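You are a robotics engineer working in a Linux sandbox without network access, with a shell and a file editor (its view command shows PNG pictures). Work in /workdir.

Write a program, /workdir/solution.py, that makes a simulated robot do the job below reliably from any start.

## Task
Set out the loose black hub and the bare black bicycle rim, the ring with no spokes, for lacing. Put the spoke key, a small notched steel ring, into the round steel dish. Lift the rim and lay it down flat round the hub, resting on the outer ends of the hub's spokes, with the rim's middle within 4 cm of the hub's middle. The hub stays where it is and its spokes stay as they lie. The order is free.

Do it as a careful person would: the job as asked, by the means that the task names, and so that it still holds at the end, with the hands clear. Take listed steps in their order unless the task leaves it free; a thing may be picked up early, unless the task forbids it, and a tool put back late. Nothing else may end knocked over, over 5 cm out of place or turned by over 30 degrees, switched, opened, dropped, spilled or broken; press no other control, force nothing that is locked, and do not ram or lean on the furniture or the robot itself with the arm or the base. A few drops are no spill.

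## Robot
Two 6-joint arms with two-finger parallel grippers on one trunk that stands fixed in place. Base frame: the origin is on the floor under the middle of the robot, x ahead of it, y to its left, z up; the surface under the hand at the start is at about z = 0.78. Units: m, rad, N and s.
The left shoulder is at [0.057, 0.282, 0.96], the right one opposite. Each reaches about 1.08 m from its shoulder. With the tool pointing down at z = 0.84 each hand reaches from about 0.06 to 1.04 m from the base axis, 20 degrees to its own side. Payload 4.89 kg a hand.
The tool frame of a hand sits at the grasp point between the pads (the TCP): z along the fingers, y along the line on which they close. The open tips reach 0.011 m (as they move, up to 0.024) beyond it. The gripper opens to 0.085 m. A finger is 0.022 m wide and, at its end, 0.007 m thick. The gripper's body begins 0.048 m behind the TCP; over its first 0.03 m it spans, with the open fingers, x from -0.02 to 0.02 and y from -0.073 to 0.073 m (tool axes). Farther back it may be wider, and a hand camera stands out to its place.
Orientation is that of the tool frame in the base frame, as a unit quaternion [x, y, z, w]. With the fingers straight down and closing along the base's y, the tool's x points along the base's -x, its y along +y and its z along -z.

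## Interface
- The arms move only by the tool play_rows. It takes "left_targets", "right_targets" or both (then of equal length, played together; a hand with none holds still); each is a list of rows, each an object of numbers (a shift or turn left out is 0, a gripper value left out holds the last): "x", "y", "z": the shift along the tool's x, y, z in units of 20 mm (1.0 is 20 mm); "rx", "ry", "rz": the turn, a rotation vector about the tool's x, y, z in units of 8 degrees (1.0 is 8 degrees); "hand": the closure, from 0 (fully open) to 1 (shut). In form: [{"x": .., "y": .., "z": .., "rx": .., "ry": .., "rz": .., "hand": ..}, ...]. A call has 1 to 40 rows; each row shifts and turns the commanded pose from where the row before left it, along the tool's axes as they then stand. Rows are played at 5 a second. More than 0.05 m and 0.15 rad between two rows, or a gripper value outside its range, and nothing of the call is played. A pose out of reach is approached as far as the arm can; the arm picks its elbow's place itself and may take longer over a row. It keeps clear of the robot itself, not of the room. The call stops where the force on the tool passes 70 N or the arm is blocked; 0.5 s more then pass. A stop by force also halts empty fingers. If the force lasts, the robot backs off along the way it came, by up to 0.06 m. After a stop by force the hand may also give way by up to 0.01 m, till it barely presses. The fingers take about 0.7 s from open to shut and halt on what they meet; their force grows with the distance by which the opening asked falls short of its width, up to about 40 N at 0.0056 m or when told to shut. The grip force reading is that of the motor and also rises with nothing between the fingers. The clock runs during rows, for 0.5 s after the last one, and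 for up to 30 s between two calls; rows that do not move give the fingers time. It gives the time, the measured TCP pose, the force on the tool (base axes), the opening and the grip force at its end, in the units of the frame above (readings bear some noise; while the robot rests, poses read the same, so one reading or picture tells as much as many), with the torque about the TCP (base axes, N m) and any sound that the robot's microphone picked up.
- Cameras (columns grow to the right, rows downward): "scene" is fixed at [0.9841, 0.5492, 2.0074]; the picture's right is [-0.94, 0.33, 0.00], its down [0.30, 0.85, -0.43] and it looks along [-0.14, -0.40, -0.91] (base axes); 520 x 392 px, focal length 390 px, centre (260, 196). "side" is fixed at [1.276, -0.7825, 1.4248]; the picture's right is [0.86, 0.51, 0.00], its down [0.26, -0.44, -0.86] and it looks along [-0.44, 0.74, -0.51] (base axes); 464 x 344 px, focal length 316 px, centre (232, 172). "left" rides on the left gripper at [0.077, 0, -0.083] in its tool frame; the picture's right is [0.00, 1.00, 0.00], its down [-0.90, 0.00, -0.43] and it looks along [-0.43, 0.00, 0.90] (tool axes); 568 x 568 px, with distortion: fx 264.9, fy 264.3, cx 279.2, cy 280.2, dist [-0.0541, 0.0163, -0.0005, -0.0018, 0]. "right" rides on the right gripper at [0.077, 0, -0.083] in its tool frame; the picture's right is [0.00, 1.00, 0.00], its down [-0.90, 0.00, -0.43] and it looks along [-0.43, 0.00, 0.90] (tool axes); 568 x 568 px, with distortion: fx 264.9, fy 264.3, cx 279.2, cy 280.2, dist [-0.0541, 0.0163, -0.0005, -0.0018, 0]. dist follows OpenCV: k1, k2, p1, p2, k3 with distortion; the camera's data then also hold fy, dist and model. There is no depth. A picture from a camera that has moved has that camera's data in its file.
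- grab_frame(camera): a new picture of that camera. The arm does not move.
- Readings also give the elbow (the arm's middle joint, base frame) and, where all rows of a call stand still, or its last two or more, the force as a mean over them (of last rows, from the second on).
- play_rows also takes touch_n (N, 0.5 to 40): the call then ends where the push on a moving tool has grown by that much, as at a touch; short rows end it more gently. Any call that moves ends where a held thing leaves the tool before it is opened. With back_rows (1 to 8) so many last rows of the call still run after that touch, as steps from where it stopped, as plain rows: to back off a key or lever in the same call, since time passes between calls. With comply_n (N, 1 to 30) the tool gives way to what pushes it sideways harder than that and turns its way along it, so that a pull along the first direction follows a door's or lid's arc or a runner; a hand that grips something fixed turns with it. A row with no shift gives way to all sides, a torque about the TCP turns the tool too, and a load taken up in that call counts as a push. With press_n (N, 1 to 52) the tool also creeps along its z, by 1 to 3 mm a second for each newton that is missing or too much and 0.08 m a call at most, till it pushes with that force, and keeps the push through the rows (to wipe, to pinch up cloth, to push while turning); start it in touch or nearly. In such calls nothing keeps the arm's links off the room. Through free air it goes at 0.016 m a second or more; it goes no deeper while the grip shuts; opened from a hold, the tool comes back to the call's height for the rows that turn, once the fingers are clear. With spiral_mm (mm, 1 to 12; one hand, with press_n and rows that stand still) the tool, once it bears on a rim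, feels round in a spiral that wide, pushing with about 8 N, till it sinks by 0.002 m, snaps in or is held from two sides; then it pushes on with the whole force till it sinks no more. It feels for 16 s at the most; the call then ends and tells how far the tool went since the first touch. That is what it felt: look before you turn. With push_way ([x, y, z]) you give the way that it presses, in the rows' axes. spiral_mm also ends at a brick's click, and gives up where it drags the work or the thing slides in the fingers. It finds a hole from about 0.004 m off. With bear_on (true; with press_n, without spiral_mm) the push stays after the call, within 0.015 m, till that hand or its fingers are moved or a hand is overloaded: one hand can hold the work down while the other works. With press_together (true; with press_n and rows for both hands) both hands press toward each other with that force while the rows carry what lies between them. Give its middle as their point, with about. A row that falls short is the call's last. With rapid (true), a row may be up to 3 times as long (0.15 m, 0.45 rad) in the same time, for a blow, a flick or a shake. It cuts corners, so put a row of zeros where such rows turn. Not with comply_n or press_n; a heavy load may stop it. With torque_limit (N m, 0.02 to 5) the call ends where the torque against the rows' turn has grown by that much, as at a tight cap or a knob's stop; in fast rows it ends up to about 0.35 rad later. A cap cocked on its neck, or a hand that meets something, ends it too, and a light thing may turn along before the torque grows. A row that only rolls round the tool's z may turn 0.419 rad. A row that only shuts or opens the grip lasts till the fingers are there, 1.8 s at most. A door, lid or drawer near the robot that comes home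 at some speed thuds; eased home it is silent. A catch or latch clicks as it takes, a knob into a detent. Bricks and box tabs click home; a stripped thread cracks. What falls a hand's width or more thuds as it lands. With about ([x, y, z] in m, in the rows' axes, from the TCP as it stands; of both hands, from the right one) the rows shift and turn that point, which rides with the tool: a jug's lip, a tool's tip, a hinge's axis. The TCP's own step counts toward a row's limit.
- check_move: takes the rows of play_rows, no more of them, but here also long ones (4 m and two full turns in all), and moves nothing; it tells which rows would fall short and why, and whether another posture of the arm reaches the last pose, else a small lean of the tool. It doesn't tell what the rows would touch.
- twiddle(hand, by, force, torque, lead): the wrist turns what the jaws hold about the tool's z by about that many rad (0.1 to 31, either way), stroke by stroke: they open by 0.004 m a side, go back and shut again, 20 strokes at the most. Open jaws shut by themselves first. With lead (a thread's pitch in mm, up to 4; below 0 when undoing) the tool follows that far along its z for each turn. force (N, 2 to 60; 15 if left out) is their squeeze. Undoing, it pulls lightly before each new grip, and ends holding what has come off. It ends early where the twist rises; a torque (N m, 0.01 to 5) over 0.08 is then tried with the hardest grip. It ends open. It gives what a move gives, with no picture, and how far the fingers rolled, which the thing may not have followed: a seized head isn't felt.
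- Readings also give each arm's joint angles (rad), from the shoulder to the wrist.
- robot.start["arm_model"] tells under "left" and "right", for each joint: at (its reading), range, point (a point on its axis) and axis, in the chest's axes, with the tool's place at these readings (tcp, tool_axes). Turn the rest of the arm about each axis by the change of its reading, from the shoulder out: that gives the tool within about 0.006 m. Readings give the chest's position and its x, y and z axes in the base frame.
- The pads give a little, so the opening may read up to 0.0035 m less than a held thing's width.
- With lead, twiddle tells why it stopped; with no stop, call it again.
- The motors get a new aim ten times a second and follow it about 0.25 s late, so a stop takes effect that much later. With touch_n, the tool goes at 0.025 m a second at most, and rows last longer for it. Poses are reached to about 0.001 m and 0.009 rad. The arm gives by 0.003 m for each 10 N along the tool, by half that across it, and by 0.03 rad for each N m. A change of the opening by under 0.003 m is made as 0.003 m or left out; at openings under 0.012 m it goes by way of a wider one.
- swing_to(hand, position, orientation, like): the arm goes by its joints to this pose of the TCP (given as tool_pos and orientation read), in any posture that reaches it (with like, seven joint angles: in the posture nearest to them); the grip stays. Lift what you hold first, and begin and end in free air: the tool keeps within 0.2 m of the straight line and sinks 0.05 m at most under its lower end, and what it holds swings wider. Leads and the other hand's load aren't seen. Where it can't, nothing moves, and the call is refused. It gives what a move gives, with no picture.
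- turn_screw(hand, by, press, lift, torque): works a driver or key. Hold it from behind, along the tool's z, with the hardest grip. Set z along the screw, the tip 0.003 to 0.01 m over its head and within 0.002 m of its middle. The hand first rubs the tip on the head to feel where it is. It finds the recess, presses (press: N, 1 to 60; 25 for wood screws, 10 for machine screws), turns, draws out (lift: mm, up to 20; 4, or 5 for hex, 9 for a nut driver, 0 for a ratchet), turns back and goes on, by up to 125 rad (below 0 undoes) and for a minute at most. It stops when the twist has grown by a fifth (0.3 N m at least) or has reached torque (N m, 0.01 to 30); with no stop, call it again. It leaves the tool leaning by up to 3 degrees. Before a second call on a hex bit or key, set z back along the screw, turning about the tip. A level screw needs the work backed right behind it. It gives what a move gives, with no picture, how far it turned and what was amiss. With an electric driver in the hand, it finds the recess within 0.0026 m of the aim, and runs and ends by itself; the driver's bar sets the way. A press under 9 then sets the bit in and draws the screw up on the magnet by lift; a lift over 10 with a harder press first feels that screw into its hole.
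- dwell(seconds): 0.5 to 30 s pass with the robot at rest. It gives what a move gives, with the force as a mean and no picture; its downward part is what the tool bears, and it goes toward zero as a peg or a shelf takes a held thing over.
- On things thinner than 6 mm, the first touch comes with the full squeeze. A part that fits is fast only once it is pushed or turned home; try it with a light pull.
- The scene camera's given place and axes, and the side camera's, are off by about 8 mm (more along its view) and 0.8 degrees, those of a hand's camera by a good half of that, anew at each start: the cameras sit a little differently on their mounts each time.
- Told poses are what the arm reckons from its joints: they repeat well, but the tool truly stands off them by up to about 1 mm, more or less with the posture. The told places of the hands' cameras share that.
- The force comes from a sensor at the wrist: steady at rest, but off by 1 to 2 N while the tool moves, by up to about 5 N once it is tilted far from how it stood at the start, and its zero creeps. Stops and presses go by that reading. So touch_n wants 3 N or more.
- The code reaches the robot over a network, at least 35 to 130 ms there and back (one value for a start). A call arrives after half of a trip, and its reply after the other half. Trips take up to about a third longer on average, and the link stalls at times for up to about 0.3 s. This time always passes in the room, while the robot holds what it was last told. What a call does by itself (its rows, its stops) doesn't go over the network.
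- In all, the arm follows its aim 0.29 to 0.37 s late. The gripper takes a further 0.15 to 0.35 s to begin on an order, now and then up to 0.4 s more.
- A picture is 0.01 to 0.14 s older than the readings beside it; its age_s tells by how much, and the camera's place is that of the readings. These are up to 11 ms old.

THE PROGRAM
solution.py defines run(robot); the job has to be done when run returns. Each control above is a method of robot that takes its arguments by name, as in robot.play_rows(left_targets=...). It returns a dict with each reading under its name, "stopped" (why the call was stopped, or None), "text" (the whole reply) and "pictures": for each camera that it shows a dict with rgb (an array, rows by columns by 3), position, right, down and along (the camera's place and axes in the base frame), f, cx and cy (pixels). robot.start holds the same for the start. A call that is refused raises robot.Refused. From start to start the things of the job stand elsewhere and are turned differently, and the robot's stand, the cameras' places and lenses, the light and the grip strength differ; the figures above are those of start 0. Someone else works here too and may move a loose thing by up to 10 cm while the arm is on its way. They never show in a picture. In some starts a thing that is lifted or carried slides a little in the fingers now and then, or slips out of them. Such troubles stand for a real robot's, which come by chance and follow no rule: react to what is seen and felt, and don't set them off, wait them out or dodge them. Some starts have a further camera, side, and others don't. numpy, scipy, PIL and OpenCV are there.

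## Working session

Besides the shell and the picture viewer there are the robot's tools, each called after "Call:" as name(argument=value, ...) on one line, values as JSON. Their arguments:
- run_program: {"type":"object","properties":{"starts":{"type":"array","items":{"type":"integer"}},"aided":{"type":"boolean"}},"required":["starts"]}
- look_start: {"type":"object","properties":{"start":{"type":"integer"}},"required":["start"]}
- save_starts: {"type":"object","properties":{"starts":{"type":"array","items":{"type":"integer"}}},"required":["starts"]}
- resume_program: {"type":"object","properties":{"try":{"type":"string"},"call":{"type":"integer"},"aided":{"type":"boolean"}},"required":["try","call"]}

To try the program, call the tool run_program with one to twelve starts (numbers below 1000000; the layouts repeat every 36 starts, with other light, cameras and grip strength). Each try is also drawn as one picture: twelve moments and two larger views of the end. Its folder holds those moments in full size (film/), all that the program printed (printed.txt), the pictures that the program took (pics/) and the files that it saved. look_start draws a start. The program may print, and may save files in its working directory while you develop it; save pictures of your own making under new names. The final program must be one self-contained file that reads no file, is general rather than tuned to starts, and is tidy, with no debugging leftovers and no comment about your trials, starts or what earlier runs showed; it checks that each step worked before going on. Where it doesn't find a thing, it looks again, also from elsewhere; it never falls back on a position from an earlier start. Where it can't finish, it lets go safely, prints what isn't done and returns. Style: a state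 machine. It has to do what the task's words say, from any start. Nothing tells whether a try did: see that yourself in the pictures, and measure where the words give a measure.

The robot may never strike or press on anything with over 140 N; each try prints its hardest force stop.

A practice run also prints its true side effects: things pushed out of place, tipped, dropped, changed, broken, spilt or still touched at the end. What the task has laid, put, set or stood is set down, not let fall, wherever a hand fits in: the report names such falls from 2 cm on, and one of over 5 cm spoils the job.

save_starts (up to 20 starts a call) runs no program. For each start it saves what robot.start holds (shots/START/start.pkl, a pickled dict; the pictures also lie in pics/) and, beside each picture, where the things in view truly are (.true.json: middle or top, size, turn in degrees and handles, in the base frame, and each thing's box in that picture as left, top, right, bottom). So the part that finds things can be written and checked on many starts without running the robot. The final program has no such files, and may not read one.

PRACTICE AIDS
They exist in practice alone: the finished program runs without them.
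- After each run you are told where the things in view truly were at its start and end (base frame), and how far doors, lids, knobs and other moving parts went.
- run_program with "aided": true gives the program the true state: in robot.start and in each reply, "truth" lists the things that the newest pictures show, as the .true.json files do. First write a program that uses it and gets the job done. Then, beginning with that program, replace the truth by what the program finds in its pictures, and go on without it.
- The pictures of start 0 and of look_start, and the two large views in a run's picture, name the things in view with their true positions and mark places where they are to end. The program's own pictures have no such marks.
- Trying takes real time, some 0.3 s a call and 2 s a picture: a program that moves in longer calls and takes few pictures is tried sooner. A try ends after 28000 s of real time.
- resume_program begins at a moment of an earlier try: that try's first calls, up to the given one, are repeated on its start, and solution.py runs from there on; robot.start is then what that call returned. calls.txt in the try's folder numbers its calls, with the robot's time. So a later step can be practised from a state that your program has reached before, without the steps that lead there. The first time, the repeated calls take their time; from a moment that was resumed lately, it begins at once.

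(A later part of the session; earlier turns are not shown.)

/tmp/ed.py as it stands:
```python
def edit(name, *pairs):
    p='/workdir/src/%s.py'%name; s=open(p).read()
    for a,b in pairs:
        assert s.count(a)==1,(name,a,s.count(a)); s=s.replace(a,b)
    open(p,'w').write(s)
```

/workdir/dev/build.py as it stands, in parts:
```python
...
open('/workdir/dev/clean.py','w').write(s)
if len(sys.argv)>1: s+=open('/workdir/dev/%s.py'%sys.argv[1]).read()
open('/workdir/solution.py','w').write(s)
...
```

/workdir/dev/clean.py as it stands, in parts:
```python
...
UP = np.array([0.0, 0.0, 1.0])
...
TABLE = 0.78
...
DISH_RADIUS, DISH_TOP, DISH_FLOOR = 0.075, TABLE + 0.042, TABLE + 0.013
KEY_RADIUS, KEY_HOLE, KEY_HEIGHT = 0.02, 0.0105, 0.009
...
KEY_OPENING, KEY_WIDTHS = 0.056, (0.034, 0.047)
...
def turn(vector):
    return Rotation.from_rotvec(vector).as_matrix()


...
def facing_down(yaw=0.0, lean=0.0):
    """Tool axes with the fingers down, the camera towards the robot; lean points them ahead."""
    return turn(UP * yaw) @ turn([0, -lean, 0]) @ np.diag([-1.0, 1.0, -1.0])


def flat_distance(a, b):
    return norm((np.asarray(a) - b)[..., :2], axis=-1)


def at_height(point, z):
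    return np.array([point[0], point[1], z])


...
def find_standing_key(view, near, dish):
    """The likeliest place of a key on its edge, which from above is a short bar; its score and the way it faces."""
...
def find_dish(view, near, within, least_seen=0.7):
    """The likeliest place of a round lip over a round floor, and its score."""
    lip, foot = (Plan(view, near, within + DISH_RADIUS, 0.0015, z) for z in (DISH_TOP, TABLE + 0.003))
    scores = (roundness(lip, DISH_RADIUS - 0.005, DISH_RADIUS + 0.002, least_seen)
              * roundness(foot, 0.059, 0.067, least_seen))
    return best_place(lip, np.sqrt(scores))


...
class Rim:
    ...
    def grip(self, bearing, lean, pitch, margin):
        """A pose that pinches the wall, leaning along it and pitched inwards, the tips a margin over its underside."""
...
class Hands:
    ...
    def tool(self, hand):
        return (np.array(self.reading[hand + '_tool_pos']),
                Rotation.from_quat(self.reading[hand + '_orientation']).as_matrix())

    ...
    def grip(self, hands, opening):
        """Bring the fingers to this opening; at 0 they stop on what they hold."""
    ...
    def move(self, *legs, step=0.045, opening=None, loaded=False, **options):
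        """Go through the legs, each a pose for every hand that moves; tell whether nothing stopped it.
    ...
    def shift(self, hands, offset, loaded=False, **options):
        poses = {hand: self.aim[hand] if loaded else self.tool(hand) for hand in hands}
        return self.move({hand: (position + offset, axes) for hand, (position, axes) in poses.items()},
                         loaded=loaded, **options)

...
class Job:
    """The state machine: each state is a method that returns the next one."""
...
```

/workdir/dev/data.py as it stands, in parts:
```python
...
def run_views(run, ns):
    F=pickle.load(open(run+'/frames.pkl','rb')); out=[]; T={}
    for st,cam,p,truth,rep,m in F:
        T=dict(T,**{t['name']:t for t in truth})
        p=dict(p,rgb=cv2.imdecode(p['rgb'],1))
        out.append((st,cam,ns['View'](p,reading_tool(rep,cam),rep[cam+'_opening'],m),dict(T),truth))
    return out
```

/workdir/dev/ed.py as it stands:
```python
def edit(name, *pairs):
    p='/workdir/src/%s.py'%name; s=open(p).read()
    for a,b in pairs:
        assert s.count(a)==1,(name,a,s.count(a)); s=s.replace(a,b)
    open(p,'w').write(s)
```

Call:
resume_program(try="021_start142", call=84, aided=true)

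```text
start 142: the program ran to its end; ended at 453 s after 264 calls; force stops 0; side effects: parts dish was pushed out of place; spoke was changed; spoke key was let fall 3 cm into its place; picture: runs/025_start142/film.png
truly, at the start (base frame, m): spoke key middle [0.526, 0.031, 0.784], turned 94.0 degrees; steel parts dish middle [0.389, -0.191, 0.801], turned -42.0 degrees; bicycle rim middle [1.046, 0.246, 0.799], turned -87.0 degrees; spoked rear hub middle [0.637, 0.29, 0.812], turned -90.0 degrees; spoke middle [0.559, 0.166, 0.812], turned to -100.3 degrees (shut -132.0, open 132.0); reflector bag middle [0.633, -0.214, 0.811], turned -90.0 degrees; spoke middle [0.569, 0.148, 0.809], turned to -58.8 degrees (shut -132.0, open 132.0); spoke middle [0.622, 0.151, 0.809], turned to -80.5 degrees (shut -132.0, open 132.0); spoke middle [0.579, 0.138, 0.798], turned to -17.7 degrees (shut -132.0, open 132.0); spoke middle [0.653, 0.155, 0.809], turned to -90.7 degrees (shut -132.0, open 132.0); spoke middle [0.546, 0.422, 0.805], turned to 61.5 degrees (shut -132.0, open 132.0); spoke middle [0.618, 0.138, 0.804], turned to -38.3 degrees (shut -132.0, open 132.0); spoke middle [0.589, 0.138, 0.791], turned to 25.8 degrees (shut -132.0, open 132.0); spoke middle [0.614, 0.134, 0.796], turned to 5.0 degrees (shut -132.0, open 132.0); spoke middle [0.602, 0.148, 0.788], turned to 68.7 degrees (shut -132.0, open 132.0); spoke middle [0.656, 0.141, 0.806], turned to -49.0 degrees (shut -132.0, open 132.0)
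truly, at the end (base frame, m): spoke key middle [0.327, -0.501, 0.798], turned 72.0 degrees; steel parts dish middle [0.34, -0.47, 0.801], turned -51.0 degrees; bicycle rim middle [1.046, 0.246, 0.799], turned -87.0 degrees; spoked rear hub middle [0.637, 0.294, 0.813], turned -91.0 degrees; spanner middle [0.43, -0.521, 0.784], turned 13.0 degrees; sponge middle [0.37, -0.62, 0.796]; spoke middle [0.544, 0.429, 0.804], turned to 52.7 degrees (shut -132.0, open 132.0); spoke middle [0.56, 0.443, 0.797], turned to 8.7 degrees (shut -132.0, open 132.0); spoke middle [0.581, 0.444, 0.79], turned to -34.8 degrees (shut -132.0, open 132.0); spoke middle [0.619, 0.448, 0.803], turned to 29.0 degrees (shut -132.0, open 132.0); spoke middle [0.622, 0.437, 0.809], turned to 71.5 degrees (shut -132.0, open 132.0); spoke middle [0.617, 0.45, 0.795], turned to -14.3 degrees (shut -132.0, open 132.0); spoke middle [0.601, 0.433, 0.788], turned to -77.5 degrees (shut -132.0, open 132.0); spoke middle [0.614, 0.441, 0.789], turned to -56.9 degrees (shut -132.0, open 132.0); spoke middle [0.653, 0.439, 0.807], turned to 61.1 degrees (shut -132.0, open 132.0); spoke middle [0.611, 0.426, 0.788], turned to -97.5 degrees (shut -132.0, open 132.0)
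truly, parts that move: spoke turns from -132 (shut) to 132 (open) degrees: -100.3 at the start, -100.3 to -100.3 on the way, -100.3 at the end; spoke turns from -132 (shut) to 132 (open) degrees: -58.8 at the start, -58.8 to -58.8 on the way, -58.8 at the end; spoke turns from -132 (shut) to 132 (open) degrees: -80.5 at the start, -80.5 to -80.5 on the way, -80.5 at the end; spoke turns from -132 (shut) to 132 (open) degrees: -17.7 at the start, -17.7 to -17.7 on the way, -17.7 at the end; spoke turns from -132 (shut) to 132 (open) degrees: -90.7 at the start, -90.7 to -90.7 on the way, -90.7 at the end; spoke turns from -132 (shut) to 132 (open) degrees: 61.5 at the start, 61.5 to 61.5 on the way, 61.5 at the end; spoke turns from -132 (shut) to 132 (open) degrees: -38.3 at the start, -38.3 to -38.3 on the way, -38.3 at the end; spoke turns from -132 (shut) to 132 (open) degrees: 25.8 at the start, 25.8 to 25.8 on the way, 25.8 at the end
at32(0.7881374))
take_key 403.3 [([0.327, -0.497, 0.798], 0), ([0.339, -0.466, 0.801], 0)] [ 0.405 -0.496  1.077]
    find_key (array([ 0.327, -0.497,  0.789]), np.float32(0.6512002))
At 410 s: the hand met something on its way down to the key.
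release_key 409.9 [([0.327, -0.499, 0.798], 0), ([0.34, -0.468, 0.801], 0)] [ 0.328 -0.496  0.825]
seek_key 412.0 [([0.327, -0.499, 0.798], 0), ([0.34, -0.468, 0.801], 0)] [ 0.326 -0.496  0.905]
    find_key (array([ 0.327, -0.499,  0.789]), np.float32(0.75663376))
take_key 413.7 [([0.327, -0.499, 0.798], 0), ([0.34, -0.468, 0.801], 0)] [ 0.405 -0.497  1.078]
    find_key (array([ 0.328, -0.499,  0.789]), np.float32(0.63020927))
At 420 s: the hand met something on its way down to the key.
release_key 419.7 [([0.327, -0.499, 0.799], 1), ([0.34, -0.468, 0.801], 1)] [ 0.328 -0.498  0.835]
seek_key 421.8 [([0.327, -0.499, 0.798], 0), ([0.34, -0.468, 0.801], 0)] [ 0.328 -0.499  0.914]
    find_key (array([ 0.327, -0.499,  0.789]), np.float32(0.7721282))
take_key 423.5 [([0.327, -0.499, 0.798], 0), ([0.34, -0.468, 0.801], 0)] [ 0.406 -0.499  1.078]
    find_key (array([ 0.328, -0.499,  0.789]), np.float32(0.6415804))
At 429 s: the hand met something on its way down to the key.
release_key 429.3 [([0.327, -0.499, 0.799], 0), ([0.339, -0.468, 0.801], 0)] [ 0.328 -0.498  0.835]
seek_key 431.5 [([0.327, -0.499, 0.798], 0), ([0.339, -0.468, 0.801], 0)] [ 0.328 -0.499  0.914]
    find_key (array([ 0.326, -0.499,  0.789]), np.float32(0.7724158))
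take_key 432.9 [([0.327, -0.499, 0.798], 0), ([0.339, -0.468, 0.801], 0)] [ 0.405 -0.498  1.077]
    find_key (array([ 0.327, -0.499,  0.789]), np.float32(0.6630106))
At 439 s: the hand met something on its way down to the key.
release_key 439.1 [([0.327, -0.499, 0.799], 1), ([0.339, -0.469, 0.801], 1)] [ 0.327 -0.499  0.835]
seek_key 441.3 [([0.327, -0.499, 0.798], 0), ([0.339, -0.469, 0.801], 0)] [ 0.327 -0.5    0.914]
    find_key (array([ 0.326, -0.499,  0.789]), np.float32(0.78281575))
take_key 443.0 [([0.327, -0.499, 0.798], 0), ([0.339, -0.469, 0.801], 0)] [ 0.405 -0.498  1.077]
    find_key (array([ 0.328, -0.499,  0.789]), np.float32(0.6506762))
At 449 s: the hand met something on its way down to the key.
release_key 449.2 [([0.327, -0.501, 0.798], 0), ([0.34, -0.47, 0.801], 0)] [ 0.327 -0.5    0.829]
seek_key 451.4 [([0.327, -0.501, 0.798], 0), ([0.34, -0.47, 0.801], 0)] [ 0.327 -0.5    0.909]
    find_key (array([ 0.326, -0.501,  0.789]), np.float32(0.7603784))
key_done False
```

```bash
cd /workdir && head -70 runs/025_start142/printed.txt | cut -c1-200
```

```text
tip_key 118.7 [([0.326, -0.479, 0.798], 0), ([0.334, -0.447, 0.801], 0)] [ 0.406 -0.403  1.101]
    find_newcomer (array([0.485, 0.085, 0.817]), np.float32(0.46080965))
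    find_standing_key (array([0.531, 0.055, 0.81 ]), np.float32(0.564517), array([-0.985,  0.174,  0.   ]))
At 132 s: the key stood on its edge.
release_key 132.3 [([0.326, -0.479, 0.798], 0), ([0.334, -0.447, 0.801], 0)] [0.556 0.051 0.821]
seek_key 133.4 [([0.326, -0.479, 0.798], 0), ([0.334, -0.447, 0.801], 0)] [0.556 0.052 0.9  ]
    find_key (array([ 0.847, -0.178,  0.789]), np.float32(0.3364995))
    find_key (array([ 0.695, -0.384,  0.789]), np.float32(0.31202954))
    find_key (array([0.604, 0.495, 0.789]), np.float32(0.31655017))
    find_key (array([0.527, 0.492, 0.789]), np.float32(0.30152518))
    find_key (array([ 0.551, -0.344,  0.789]), np.float32(0.26099387))
    find_key (array([ 0.323, -0.481,  0.789]), np.float32(0.7684814))
    find_key (array([ 0.325, -0.48 ,  0.789]), np.float32(0.643848))
take_key 150.0 [([0.326, -0.479, 0.798], 0), ([0.334, -0.447, 0.801], 0)] [ 0.4   -0.482  0.997]
    find_key (array([ 0.326, -0.48 ,  0.789]), np.float32(0.6008835))
At 156 s: the hand met something on its way down to the key.
release_key 155.6 [([0.326, -0.479, 0.799], 0), ([0.333, -0.448, 0.801], 0)] [ 0.327 -0.479  0.835]
seek_key 157.7 [([0.326, -0.479, 0.798], 0), ([0.333, -0.448, 0.801], 0)] [ 0.326 -0.48   0.915]
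    find_key (array([ 0.325, -0.48 ,  0.789]), np.float32(0.73144996))
take_key 159.2 [([0.326, -0.479, 0.798], 0), ([0.333, -0.448, 0.801], 0)] [ 0.404 -0.479  1.077]
    find_key (array([ 0.326, -0.479,  0.789]), np.float32(0.580824))
At 166 s: the hand met something on its way down to the key.
release_key 166.2 [([0.326, -0.48, 0.799], 1), ([0.334, -0.449, 0.802], 1)] [ 0.326 -0.478  0.819]
seek_key 168.4 [([0.326, -0.48, 0.798], 0), ([0.334, -0.449, 0.801], 0)] [ 0.326 -0.478  0.898]
    find_key (array([ 0.325, -0.481,  0.789]), np.float32(0.76886994))
take_key 170.3 [([0.326, -0.48, 0.798], 0), ([0.334, -0.449, 0.801], 0)] [ 0.403 -0.478  1.077]
    find_key (array([ 0.326, -0.481,  0.789]), np.float32(0.5852287))
At 176 s: the hand met something on its way down to the key.
release_key 176.3 [([0.326, -0.481, 0.798], 0), ([0.334, -0.449, 0.801], 0)] [ 0.326 -0.481  0.835]
seek_key 178.5 [([0.326, -0.481, 0.798], 0), ([0.334, -0.449, 0.801], 0)] [ 0.326 -0.481  0.914]
    find_key (array([ 0.325, -0.48 ,  0.789]), np.float32(0.73793024))
take_key 180.2 [([0.326, -0.481, 0.798], 0), ([0.334, -0.449, 0.801], 0)] [ 0.404 -0.482  1.078]
    find_key (array([ 0.326, -0.481,  0.789]), np.float32(0.58250576))
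At 187 s: the hand met something on its way down to the key.
release_key 187.0 [([0.327, -0.483, 0.798], 0), ([0.336, -0.451, 0.801], 0)] [ 0.326 -0.481  0.824]
seek_key 189.1 [([0.327, -0.483, 0.798], 0), ([0.336, -0.451, 0.801], 0)] [ 0.326 -0.481  0.903]
    find_key (array([ 0.326, -0.483,  0.789]), np.float32(0.76741254))
take_key 191.0 [([0.327, -0.483, 0.798], 0), ([0.336, -0.451, 0.801], 0)] [ 0.404 -0.48   1.078]
    find_key (array([ 0.327, -0.483,  0.789]), np.float32(0.6153203))
At 197 s: the hand met something on its way down to the key.
release_key 196.9 [([0.327, -0.484, 0.798], 0), ([0.336, -0.452, 0.801], 0)] [ 0.328 -0.483  0.835]
seek_key 199.1 [([0.327, -0.484, 0.798], 0), ([0.336, -0.452, 0.801], 0)] [ 0.328 -0.483  0.914]
    find_key (array([ 0.326, -0.484,  0.789]), np.float32(0.7725403))
take_key 200.8 [([0.327, -0.484, 0.798], 0), ([0.336, -0.452, 0.801], 0)] [ 0.406 -0.482  1.078]
    find_key (array([ 0.327, -0.484,  0.789]), np.float32(0.6269431))
At 208 s: the hand met something on its way down to the key.
release_key 207.8 [([0.327, -0.484, 0.798], 0), ([0.337, -0.453, 0.801], 0)] [ 0.328 -0.483  0.819]
seek_key 209.9 [([0.327, -0.485, 0.798], 0), ([0.337, -0.453, 0.801], 0)] [ 0.328 -0.483  0.899]
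    find_key (array([ 0.327, -0.484,  0.789]), np.float32(0.74297214))
take_key 211.6 [([0.327, -0.485, 0.798], 0), ([0.337, -0.453, 0.801], 0)] [ 0.405 -0.483  1.077]
    find_key (array([ 0.328, -0.485,  0.789]), np.float32(0.6322782))
At 218 s: the hand met something on its way down to the key.
release_key 218.4 [([0.327, -0.487, 0.799], 2), ([0.337, -0.455, 0.803], 2)] [ 0.327 -0.483  0.819]
seek_key 220.6 [([0.328, -0.488, 0.798], 0), ([0.338, -0.456, 0.801], 0)] [ 0.328 -0.484  0.898]
    find_key (array([ 0.327, -0.488,  0.789]), np.float32(0.74473774))
take_key 222.3 [([0.328, -0.488, 0.798], 0), ([0.338, -0.456, 0.801], 0)] [ 0.404 -0.484  1.077]
    find_key (array([ 0.328, -0.488,  0.789]), np.float32(0.59628725))
At 229 s: the hand met something on its way down to the key.
release_key 229.2 [([0.328, -0.488, 0.798], 0), ([0.338, -0.457, 0.801], 0)] [ 0.328 -0.487  0.822]
seek_key 231.3 [([0.328, -0.488, 0.798], 0), ([0.338, -0.457, 0.801], 0)] [ 0.329 -0.487  0.902]
    find_key (array([ 0.327, -0.488,  0.789]), np.float32(0.74870247))
take_key 233.0 [([0.328, -0.488, 0.798], 0), ([0.338, -0.457, 0.801], 0)] [ 0.406 -0.487  1.077]
    find_key (array([ 0.328, -0.489,  0.789]), np.float32(0.59681195))
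At 240 s: the hand met something on its way down to the key.
release_key 239.5 [([0.328, -0.491, 0.798], 0), ([0.339, -0.459, 0.801], 0)] [ 0.328 -0.489  0.828]
seek_key 241.7 [([0.328, -0.491, 0.798], 0), ([0.339, -0.459, 0.801], 0)] [ 0.328 -0.489  0.907]
    find_key (array([ 0.328, -0.491,  0.789]), np.float32(0.79587567))
take_key 243.3 [([0.328, -0.491, 0.798], 0), ([0.339, -0.459, 0.801], 0)] [ 0.405 -0.488  1.077]
    find_key (array([ 0.328, -0.491,  0.789]), np.float32(0.6359671))
At 249 s: the hand met something on its way down to the key.
```

View /workdir/runs/025_start142/film.png

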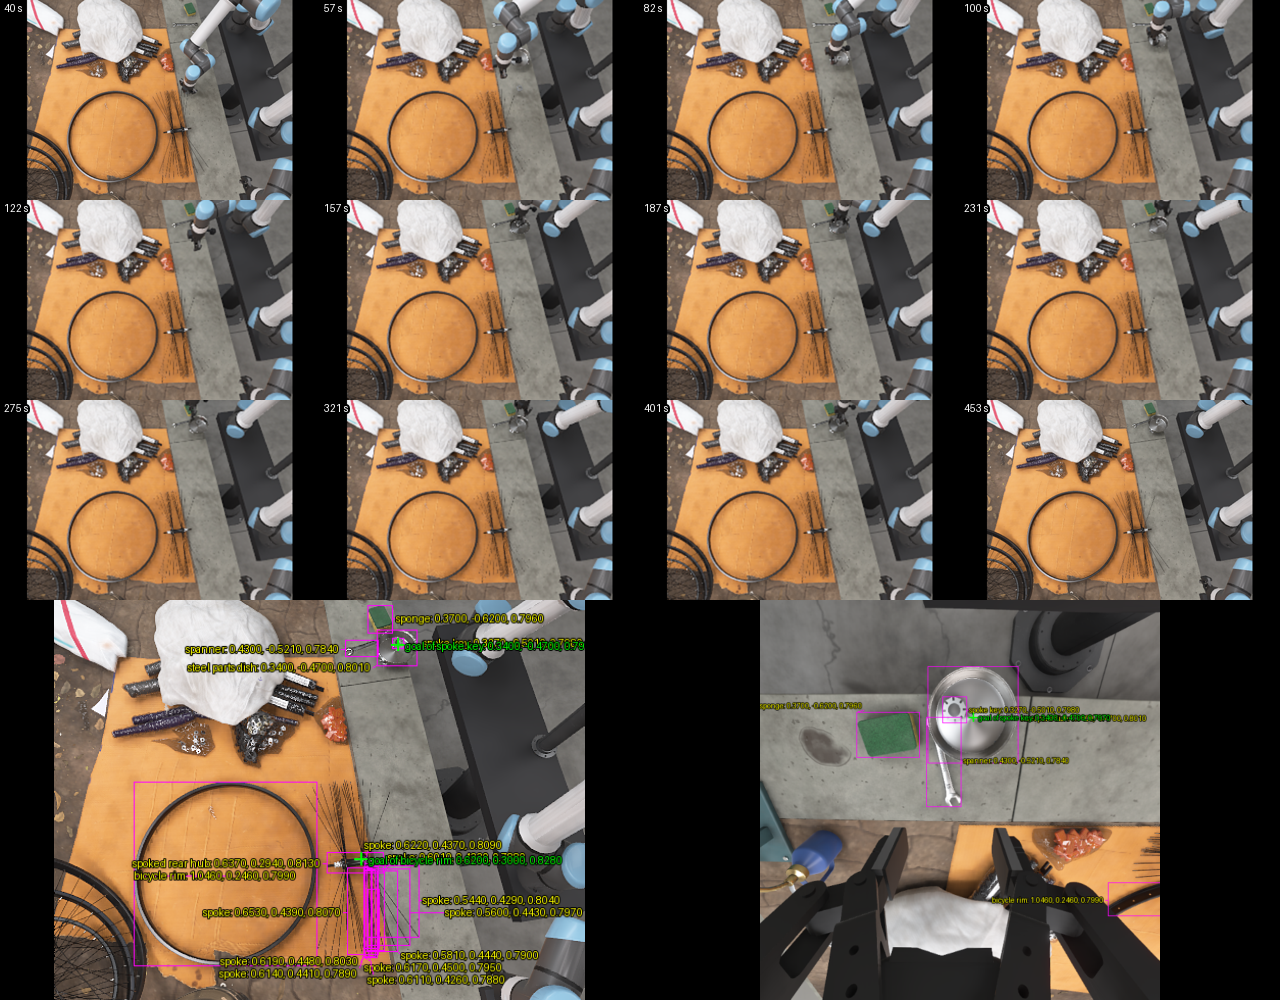

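```bash
cd /workdir
sed -i "s/^if len(sys.argv)>1: s+=open('\/workdir\/dev\/%s.py'%sys.argv\[1\]).read()/for a in sys.argv[1:]: s+=open('\/workdir\/dev\/%s.py'%a).read()/" dev/build.py && cat dev/build.py && cat > /tmp/t4.py <<'E'
import sys; sys.path.insert(0,'/workdir/dev')
from data import *
ns={}; exec(open('/workdir/dev/clean.py').read(),ns)
inn,out=[],[]
for run in sorted(glob.glob('/workdir/runs/01[89]_start*')+glob.glob('/workdir/runs/024_*')):
    for st,cam,v,T,truth in run_views(run,ns):
        if st!='seek_key' or 'spoke key' not in T: continue
        k=np.array(T['spoke key']['centre']); d=np.array(T['steel parts dish']['centre'])
        if ns['flat_distance'](v.position,k)>.06: continue
        p,s=ns['find_dish'](v,k,.07)
        (inn if ns['flat_distance'](k,d)<.06 else out).append((round(float(s),2),round(float(ns['flat_distance'](p,k)),3),round(float(ns['flat_distance'](p,d)),3)))
print('in',sorted(inn)); print('out',sorted(out)[::-1][:15],len(out))
E
python3 /tmp/t4.py
cat > dev/exp5.py <<'E'


_take = Job.take_key
def _stand(s):
    if getattr(s, 'stood', False): return _take(s)
    s.stood = True; H = s.hands
    rng = np.random.default_rng(int(s.key[0] * 1e6))
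    ax = facing_down(0, np.radians(-50)); k = at_height(s.key, TABLE + 0.0125)
    P = lambda c, a: {'right': (c - a[:, 2] * 0.014, a)}
    H.move(P(k + UP * .12, facing_down()), P(k + UP * .1, ax), P(k + UP * .03, ax), opening=KEY_OPENING)
    H.move(P(k - UP * .004, ax), step=.003, touch_n=4); H.shift(['right'], UP * .001); H.grip(['right'], 0)
    rel = ax.T @ (at_height(s.key, TABLE + .0045) - H.tool('right')[0])
    Q = lambda c, a: {'right': (c - a @ rel, a)}
    yaw = rng.uniform(-1.2, 1.2); ax2 = facing_down(yaw, np.radians(39))
    way = (s.key - s.dish) * [1, 1, 0]; way = turn(UP * rng.uniform(-.3, .3)) @ way / norm(way)
    g = at_height(s.dish + way * rng.uniform(.125, .17), TABLE + .0185)
    H.move(Q(k + UP * .1, ax), Q(g + UP * .1, ax2), Q(g + UP * .015, ax2), step=.02)
    H.move(Q(g - UP * .005, ax2), step=.003, touch_n=3); H.shift(['right'], UP * .0005)
    H.grip(['right'], .06); H.shift(['right'], UP * .12, step=.015); H.grip(['right'], 0)
    print('stood at', g.round(3), 'yaw', round(np.degrees(yaw)), [(x['centre'], x.get('tilt')) for x in H.reading['truth'] if 'key' in x['name']])
    s.key = g + way * -.02
    return s.seek_key
Job.take_key = _stand
Job.after_key = lambda s: None
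E
python3 dev/build.py exp5 wrap; python3 - <<'E'
import sys; sys.path.insert(0,'/workdir/dev')
import json,glob
for s in range(36):
    T={}
    for f in glob.glob('/workdir/shots/%d/pics/*.true.json'%s)+glob.glob('/workdir/shots/%d/*.true.json'%s):
        d=json.load(open(f)); d=d if isinstance(d,list) else d.get('things',d)
        for x in d: T[x['name']]=x.get('centre')
    print(s,T.get('spoke key'),T.get('steel parts dish'),T.get('spoked rear hub'))
E
```

```text
import sys
parts=[open('/workdir/src/%s.py'%n).read().strip('\n') for n in ('view','find','plan','motion','job')]
s='\n\n\n'.join(parts)+'\n'
open('/workdir/dev/clean.py','w').write(s)
for a in sys.argv[1:]: s+=open('/workdir/dev/%s.py'%a).read()
open('/workdir/solution.py','w').write(s)
compile(s,'solution.py','exec'); print(len(s.splitlines()),'lines')
in [(0.6, 0.002, 0.001), (0.6, 0.003, 0.002), (0.6, 0.004, 0.002), (0.61, 0.002, 0.001), (0.61, 0.002, 0.001), (0.61, 0.004, 0.001), (0.62, 0.001, 0.001), (0.62, 0.004, 0.0), (0.62, 0.004, 0.0), (0.63, 0.001, 0.001), (0.63, 0.001, 0.001), (0.63, 0.002, 0.001), (0.63, 0.002, 0.001), (0.63, 0.002, 0.002), (0.63, 0.002, 0.002), (0.63, 0.003, 0.001), (0.63, 0.003, 0.001), (0.64, 0.001, 0.001), (0.64, 0.002, 0.001), (0.64, 0.002, 0.002), (0.64, 0.002, 0.002), (0.64, 0.003, 0.001), (0.64, 0.004, 0.001), (0.64, 0.004, 0.001), (0.64, 0.006, 0.001), (0.64, 0.006, 0.001), (0.65, 0.003, 0.001), (0.65, 0.003, 0.001), (0.65, 0.004, 0.002), (0.65, 0.025, 0.002), (0.66, 0.003, 0.001), (0.66, 0.025, 0.003), (0.67, 0.002, 0.002), (0.68, 0.002, 0.002)]
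out [(0.28, 0.119, 0.022), (0.24, 0.107, 0.206), (0.22, 0.104, 0.036), (0.19, 0.102, 0.468), (0.19, 0.101, 0.268), (0.17, 0.104, 0.343), (0.17, 0.1, 0.267), (0.17, 0.097, 0.264), (0.17, 0.051, 0.363), (0.16, 0.111, 0.306), (0.16, 0.102, 0.34), (0.16, 0.101, 0.047), (0.15, 0.101, 0.14), (0.15, 0.099, 0.355), (0.15, 0.052, 0.388)] 22
1065 lines
0 [0.447, 0.053, 0.784] [0.46, -0.168, 0.801] [0.687, 0.29, 0.812]
1 [0.385, -0.066, 0.784] [0.377, -0.213, 0.801] [0.637, 0.34, 0.812]
2 [0.432, 0.125, 0.784] [0.428, -0.28, 0.801] [0.637, 0.24, 0.812]
3 [0.488, 0.035, 0.784] [0.445, -0.329, 0.801] [0.637, 0.24, 0.812]
4 [0.435, 0.128, 0.784] [0.362, -0.073, 0.801] [0.637, 0.34, 0.812]
5 [0.407, 0.118, 0.784] [0.384, -0.154, 0.801] [0.587, 0.29, 0.812]
6 [0.429, 0.115, 0.784] [0.436, -0.06, 0.801] [0.637, 0.29, 0.812]
7 [0.439, 0.137, 0.784] [0.323, -0.084, 0.801] [0.587, 0.29, 0.812]
8 [0.411, -0.033, 0.784] [0.426, -0.172, 0.801] [0.637, 0.29, 0.812]
9 [0.403, 0.295, 0.784] [0.397, -0.093, 0.801] [0.637, 0.29, 0.812]
10 [0.381, -0.028, 0.784] [0.394, -0.195, 0.801] [0.587, 0.29, 0.812]
11 [0.459, 0.277, 0.784] [0.439, -0.108, 0.801] [0.637, 0.34, 0.812]
12 [0.55, 0.186, 0.784] [0.387, -0.177, 0.801] [0.637, 0.29, 0.812]
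13 [0.376, 0.138, 0.784] [0.422, -0.195, 0.801] [0.687, 0.34, 0.812]
14 [0.554, 0.076, 0.784] [0.481, -0.077, 0.801] [0.687, 0.29, 0.812]
15 [0.576, -0.099, 0.784] [0.438, -0.135, 0.801] [0.687, 0.34, 0.812]
16 [0.48, -0.196, 0.784] [0.418, -0.034, 0.801] [0.587, 0.34, 0.812]
17 [0.317, 0.15, 0.784] [0.384, -0.197, 0.801] [0.637, 0.29, 0.812]
18 [0.422, -0.168, 0.784] [0.479, -0.325, 0.801] [0.637, 0.24, 0.812]
19 [0.566, -0.049, 0.784] [0.412, -0.096, 0.801] [0.687, 0.34, 0.812]
20 [0.475, -0.118, 0.784] [0.357, -0.152, 0.801] [0.637, 0.24, 0.812]
21 [0.493, 0.118, 0.784] [0.445, -0.193, 0.801] [0.637, 0.24, 0.812]
22 [0.36, 0.082, 0.784] [0.421, -0.219, 0.801] [0.637, 0.29, 0.812]
23 [0.359, -0.014, 0.784] [0.43, -0.214, 0.801] [0.637, 0.29, 0.812]
24 [0.464, -0.022, 0.784] [0.46, -0.222, 0.801] [0.687, 0.29, 0.812]
25 [0.387, 0.099, 0.784] [0.424, -0.036, 0.801] [0.637, 0.29, 0.812]
26 [0.43, 0.156, 0.784] [0.335, -0.019, 0.801] [0.587, 0.29, 0.812]
27 [0.425, 0.106, 0.784] [0.342, -0.14, 0.801] [0.587, 0.29, 0.812]
28 [0.474, 0.194, 0.784] [0.406, -0.083, 0.801] [0.637, 0.34, 0.812]
29 [0.351, 0.017, 0.784] [0.375, -0.265, 0.801] [0.587, 0.29, 0.812]
30 [0.461, -0.039, 0.784] [0.459, -0.245, 0.801] [0.687, 0.24, 0.812]
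31 [0.484, 0.004, 0.784] [0.454, -0.25, 0.801] [0.637, 0.24, 0.812]
32 [0.456, 0.083, 0.784] [0.484, -0.206, 0.801] [0.637, 0.34, 0.812]
33 [0.46, 0.037, 0.784] [0.48, -0.19, 0.801] [0.687, 0.34, 0.812]
34 [0.526, 0.031, 0.784] [0.389, -0.191, 0.801] [0.637, 0.29, 0.812]
35 [0.384, -0.054, 0.784] [0.386, -0.273, 0.801] [0.587, 0.29, 0.812]
```

```bash
cd /workdir && cat > /tmp/edit6.py <<'E'
import sys; sys.path.insert(0,'/workdir/dev')
from ed import edit
edit('job',
('''        if flat_distance(self.key, self.dish) < DISH_RADIUS:
            dish, score = find_dish(view, self.key, 0.07)
            if score > 0.45 and flat_distance(self.key, dish) < DISH_RADIUS - KEY_RADIUS:
                self.key_done = True
                return self.after_key
''','''        dish, score = find_dish(view, self.key, 0.07)
        if score > 0.45 and flat_distance(self.key, dish) < DISH_RADIUS - KEY_RADIUS:
            self.dish, self.key_done = dish, True
            return self.after_key
'''))
E
python3 /tmp/edit6.py && python3 dev/build.py exp5 wrap
```

```text
1064 lines
```

Call:
run_program(starts=[1,22,32], aided=true)

```text
start 1: the program ran to its end; ended at 474 s after 316 calls; force stops 0; side effects: none; picture: runs/026_start1/film.png
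truly, at the start (base frame, m): spoke key middle [0.385, -0.066, 0.784], turned 33.0 degrees; steel parts dish middle [0.377, -0.213, 0.801], turned 35.0 degrees; bicycle rim middle [1.046, 0.296, 0.799], turned -87.0 degrees; spoked rear hub middle [0.637, 0.34, 0.812], turned -90.0 degrees; reflector bag middle [0.632, -0.164, 0.811], turned -90.0 degrees; spoke middle [0.546, 0.472, 0.805], turned to 61.4 degrees (shut -132.0, open 132.0); spoke middle [0.622, 0.479, 0.809], turned to 80.2 degrees (shut -132.0, open 132.0); spoke middle [0.559, 0.217, 0.808], turned to -102.4 degrees (shut -132.0, open 132.0); spoke middle [0.653, 0.483, 0.808], turned to 69.9 degrees (shut -132.0, open 132.0); spoke middle [0.619, 0.492, 0.804], turned to 38.1 degrees (shut -132.0, open 132.0); spoke middle [0.561, 0.487, 0.798], turned to 17.8 degrees (shut -132.0, open 132.0); spoke middle [0.622, 0.201, 0.809], turned to -80.5 degrees (shut -132.0, open 132.0); spoke middle [0.569, 0.199, 0.805], turned to -60.9 degrees (shut -132.0, open 132.0); spoke middle [0.653, 0.205, 0.809], turned to -90.7 degrees (shut -132.0, open 132.0); spoke middle [0.616, 0.495, 0.796], turned to -5.2 degrees (shut -132.0, open 132.0); spoke middle [0.611, 0.474, 0.787], turned to -89.2 degrees (shut -132.0, open 132.0)
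truly, at the end (base frame, m): spoke key middle [0.354, -0.058, 0.8], turned 80.0 degrees; steel parts dish middle [0.377, -0.213, 0.801], turned 35.0 degrees; bicycle rim middle [1.046, 0.296, 0.799], turned -87.0 degrees; spoked rear hub middle [0.637, 0.34, 0.812], turned -90.0 degrees; spoke middle [0.653, 0.205, 0.809], turned to -90.7 degrees (shut -132.0, open 132.0); spoke middle [0.656, 0.191, 0.806], turned to -49.1 degrees (shut -132.0, open 132.0); spoke middle [0.622, 0.201, 0.809], turned to -80.5 degrees (shut -132.0, open 132.0); spoke middle [0.715, 0.205, 0.808], turned to -70.7 degrees (shut -132.0, open 132.0); spoke middle [0.701, 0.19, 0.802], turned to -27.8 degrees (shut -132.0, open 132.0); spoke middle [0.618, 0.188, 0.804], turned to -38.4 degrees (shut -132.0, open 132.0); spoke middle [0.658, 0.184, 0.798], turned to -5.9 degrees (shut -132.0, open 132.0); spoke middle [0.687, 0.186, 0.795], turned to 15.7 degrees (shut -132.0, open 132.0); spoke middle [0.614, 0.184, 0.796], turned to 4.9 degrees (shut -132.0, open 132.0); spoke middle [0.661, 0.189, 0.791], turned to 37.2 degrees (shut -132.0, open 132.0); spoke middle [0.671, 0.195, 0.789], turned to 58.3 degrees (shut -132.0, open 132.0); spoke middle [0.569, 0.199, 0.805], turned to -60.9 degrees (shut -132.0, open 132.0)
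truly, parts that move: spoke turns from -132 (shut) to 132 (open) degrees: 61.4 at the start, 61.4 to 61.4 on the way, 61.4 at the end; spoke turns from -132 (shut) to 132 (open) degrees: 80.2 at the start, 80.2 to 80.2 on the way, 80.2 at the end; spoke turns from -132 (shut) to 132 (open) degrees: -102.4 at the start, -102.4 to -102.4 on the way, -102.4 at the end; spoke turns from -132 (shut) to 132 (open) degrees: 69.9 at the start, 69.9 to 69.9 on the way, 69.9 at the end; spoke turns from -132 (shut) to 132 (open) degrees: 38.1 at the start, 38.1 to 38.1 on the way, 38.1 at the end; spoke turns from -132 (shut) to 132 (open) degrees: 17.8 at the start, 17.8 to 17.8 on the way, 17.8 at the end; spoke turns from -132 (shut) to 132 (open) degrees: -80.5 at the start, -80.5 to -80.5 on the way, -80.5 at the end; spoke turns from -132 (shut) to 132 (open) degrees: -60.9 at the start, -60.9 to -60.9 on the way, -60.9 at the end
stood at [ 0.354 -0.063  0.798] yaw -10 [([0.354, -0.058, 0.8], 90)]
At 115 s: the key stood on its edge.
At 182 s: the key stood on its edge.
At 244 s: the key stood on its edge.
At 306 s: the key stood on its edge.
At 368 s: the key stood on its edge.
At 428 s: the key stood on its edge.
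Not done: the spoke key was not seen in the dish.
Not done: the rim was not seen lying flat round the hub.

start 22: the program ran to its end; ended at 470 s after 312 calls; force stops 0; side effects: none; picture: runs/026_start22/film.png
truly, at the start (base frame, m): spoke key middle [0.36, 0.082, 0.784], turned -11.0 degrees; steel parts dish middle [0.421, -0.219, 0.801], turned 69.0 degrees; bicycle rim middle [1.046, 0.246, 0.799], turned -87.0 degrees; spoked rear hub middle [0.637, 0.29, 0.812], turned -90.0 degrees; reflector bag middle [0.632, -0.214, 0.811], turned -90.0 degrees; spoke middle [0.546, 0.422, 0.805], turned to 61.4 degrees (shut -132.0, open 132.0); spoke middle [0.622, 0.429, 0.809], turned to 80.2 degrees (shut -132.0, open 132.0); spoke middle [0.561, 0.437, 0.798], turned to 17.8 degrees (shut -132.0, open 132.0); spoke middle [0.559, 0.167, 0.808], turned to -102.4 degrees (shut -132.0, open 132.0); spoke middle [0.619, 0.442, 0.804], turned to 38.1 degrees (shut -132.0, open 132.0); spoke middle [0.653, 0.433, 0.808], turned to 69.9 degrees (shut -132.0, open 132.0); spoke middle [0.582, 0.441, 0.791], turned to -25.9 degrees (shut -132.0, open 132.0); spoke middle [0.579, 0.137, 0.798], turned to -17.8 degrees (shut -132.0, open 132.0); spoke middle [0.618, 0.138, 0.804], turned to -38.4 degrees (shut -132.0, open 132.0); spoke middle [0.601, 0.431, 0.788], turned to -68.9 degrees (shut -132.0, open 132.0); spoke middle [0.569, 0.149, 0.805], turned to -60.9 degrees (shut -132.0, open 132.0)
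truly, at the end (base frame, m): spoke key middle [0.402, -0.073, 0.8], turned -13.0 degrees; steel parts dish middle [0.421, -0.219, 0.801], turned 69.0 degrees; bicycle rim middle [1.046, 0.246, 0.799], turned -87.0 degrees; spoked rear hub middle [0.637, 0.29, 0.812], turned -90.0 degrees; spoke middle [0.653, 0.155, 0.809], turned to -90.7 degrees (shut -132.0, open 132.0); spoke middle [0.622, 0.151, 0.809], turned to -80.5 degrees (shut -132.0, open 132.0); spoke middle [0.656, 0.141, 0.806], turned to -49.1 degrees (shut -132.0, open 132.0); spoke middle [0.715, 0.155, 0.808], turned to -70.7 degrees (shut -132.0, open 132.0); spoke middle [0.701, 0.14, 0.802], turned to -27.8 degrees (shut -132.0, open 132.0); spoke middle [0.618, 0.138, 0.804], turned to -38.4 degrees (shut -132.0, open 132.0); spoke middle [0.658, 0.134, 0.798], turned to -5.9 degrees (shut -132.0, open 132.0); spoke middle [0.687, 0.136, 0.795], turned to 15.7 degrees (shut -132.0, open 132.0); spoke middle [0.661, 0.139, 0.791], turned to 37.2 degrees (shut -132.0, open 132.0); spoke middle [0.614, 0.134, 0.796], turned to 4.9 degrees (shut -132.0, open 132.0); spoke middle [0.671, 0.145, 0.789], turned to 58.3 degrees (shut -132.0, open 132.0); spoke middle [0.569, 0.149, 0.805], turned to -60.9 degrees (shut -132.0, open 132.0)
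truly, parts that move: spoke turns from -132 (shut) to 132 (open) degrees: 61.4 at the start, 61.4 to 61.4 on the way, 61.4 at the end; spoke turns from -132 (shut) to 132 (open) degrees: 80.2 at the start, 80.2 to 80.2 on the way, 80.2 at the end; spoke turns from -132 (shut) to 132 (open) degrees: 17.8 at the start, 17.8 to 17.8 on the way, 17.8 at the end; spoke turns from -132 (shut) to 132 (open) degrees: -102.4 at the start, -102.4 to -102.4 on the way, -102.4 at the end; spoke turns from -132 (shut) to 132 (open) degrees: 38.1 at the start, 38.1 to 38.1 on the way, 38.1 at the end; spoke turns from -132 (shut) to 132 (open) degrees: 69.9 at the start, 69.9 to 69.9 on the way, 69.9 at the end; spoke turns from -132 (shut) to 132 (open) degrees: -25.9 at the start, -25.9 to -25.9 on the way, -25.9 at the end; spoke turns from -132 (shut) to 132 (open) degrees: -17.8 at the start, -17.8 to -17.8 on the way, -17.8 at the end
stood at [ 0.401 -0.073  0.798] yaw -11 [([0.402, -0.073, 0.8], 90)]
At 115 s: the key stood on its edge.
At 177 s: the key stood on its edge.
At 236 s: the key stood on its edge.
At 297 s: the key stood on its edge.
At 358 s: the key stood on its edge.
At 422 s: the key stood on its edge.
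Not done: the spoke key was not seen in the dish.
Not done: the rim was not seen lying flat round the hub.

start 32: the program ran to its end; ended at 153 s after 107 calls; force stops 0; side effects: none; picture: runs/026_start32/film.png
truly, at the start (base frame, m): spoke key middle [0.456, 0.083, 0.784], turned -119.0 degrees; steel parts dish middle [0.484, -0.206, 0.801], turned 1.0 degrees; bicycle rim middle [1.046, 0.296, 0.799], turned -87.0 degrees; spoked rear hub middle [0.637, 0.34, 0.812], turned -90.0 degrees; reflector bag middle [0.633, -0.164, 0.811], turned -90.0 degrees; spoke middle [0.559, 0.217, 0.808], turned to -102.4 degrees (shut -132.0, open 132.0); spoke middle [0.569, 0.199, 0.805], turned to -60.9 degrees (shut -132.0, open 132.0); spoke middle [0.579, 0.188, 0.798], turned to -17.8 degrees (shut -132.0, open 132.0); spoke middle [0.622, 0.201, 0.809], turned to -80.5 degrees (shut -132.0, open 132.0); spoke middle [0.618, 0.188, 0.804], turned to -38.4 degrees (shut -132.0, open 132.0); spoke middle [0.589, 0.188, 0.791], turned to 25.7 degrees (shut -132.0, open 132.0); spoke middle [0.653, 0.205, 0.809], turned to -90.7 degrees (shut -132.0, open 132.0); spoke middle [0.614, 0.184, 0.796], turned to 4.9 degrees (shut -132.0, open 132.0); spoke middle [0.602, 0.198, 0.788], turned to 68.6 degrees (shut -132.0, open 132.0); spoke middle [0.611, 0.192, 0.79], turned to 47.8 degrees (shut -132.0, open 132.0); spoke middle [0.656, 0.191, 0.806], turned to -49.1 degrees (shut -132.0, open 132.0)
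truly, at the end (base frame, m): spoke key middle [0.485, -0.205, 0.798], turned -70.0 degrees; steel parts dish middle [0.484, -0.206, 0.801], turned 1.0 degrees; bicycle rim middle [1.046, 0.296, 0.799], turned -87.0 degrees; spoked rear hub middle [0.637, 0.34, 0.812], turned -90.0 degrees; reflector bag middle [0.633, -0.164, 0.811], turned -90.0 degrees; spoke middle [0.546, 0.472, 0.805], turned to 61.4 degrees (shut -132.0, open 132.0); spoke middle [0.561, 0.488, 0.798], turned to 17.8 degrees (shut -132.0, open 132.0); rear axle nut middle [0.37, -0.34, 0.784], turned -90.0 degrees; black wrapped seat post middle [0.79, -0.332, 0.798], turned -90.0 degrees; spoke middle [0.581, 0.491, 0.791], turned to -25.9 degrees (shut -132.0, open 132.0); black wrapped seat post middle [0.804, -0.307, 0.798], turned -90.0 degrees; front axle nut middle [0.38, -0.375, 0.784], turned -90.0 degrees; spoke middle [0.619, 0.492, 0.804], turned to 38.1 degrees (shut -132.0, open 132.0); wrapped seat post middle [0.833, -0.21, 0.796], turned -90.0 degrees; spoke middle [0.616, 0.496, 0.796], turned to -5.2 degrees (shut -132.0, open 132.0); spoke middle [0.622, 0.479, 0.809], turned to 80.2 degrees (shut -132.0, open 132.0)
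truly, parts that move: spoke turns from -132 (shut) to 132 (open) degrees: -102.4 at the start, -102.4 to -102.4 on the way, -102.4 at the end; spoke turns from -132 (shut) to 132 (open) degrees: -60.9 at the start, -60.9 to -60.9 on the way, -60.9 at the end; spoke turns from -132 (shut) to 132 (open) degrees: -17.8 at the start, -17.8 to -17.8 on the way, -17.8 at the end; spoke turns from -132 (shut) to 132 (open) degrees: -80.5 at the start, -80.5 to -80.5 on the way, -80.5 at the end; spoke turns from -132 (shut) to 132 (open) degrees: -38.4 at the start, -38.4 to -38.4 on the way, -38.4 at the end; spoke turns from -132 (shut) to 132 (open) degrees: 25.7 at the start, 25.7 to 25.7 on the way, 25.7 at the end; spoke turns from -132 (shut) to 132 (open) degrees: -90.7 at the start, -90.7 to -90.7 on the way, -90.7 at the end; spoke turns from -132 (shut) to 132 (open) degrees: 4.9 at the start, 4.9 to 4.9 on the way, 4.9 at the end
stood at [ 0.486 -0.063  0.798] yaw -41 [([0.482, -0.066, 0.8], 90)]
At 113 s: the key stood on its edge.
At 124 s: the key is no longer under the hand.
Not done: the rim was not seen lying flat round the hub.
```

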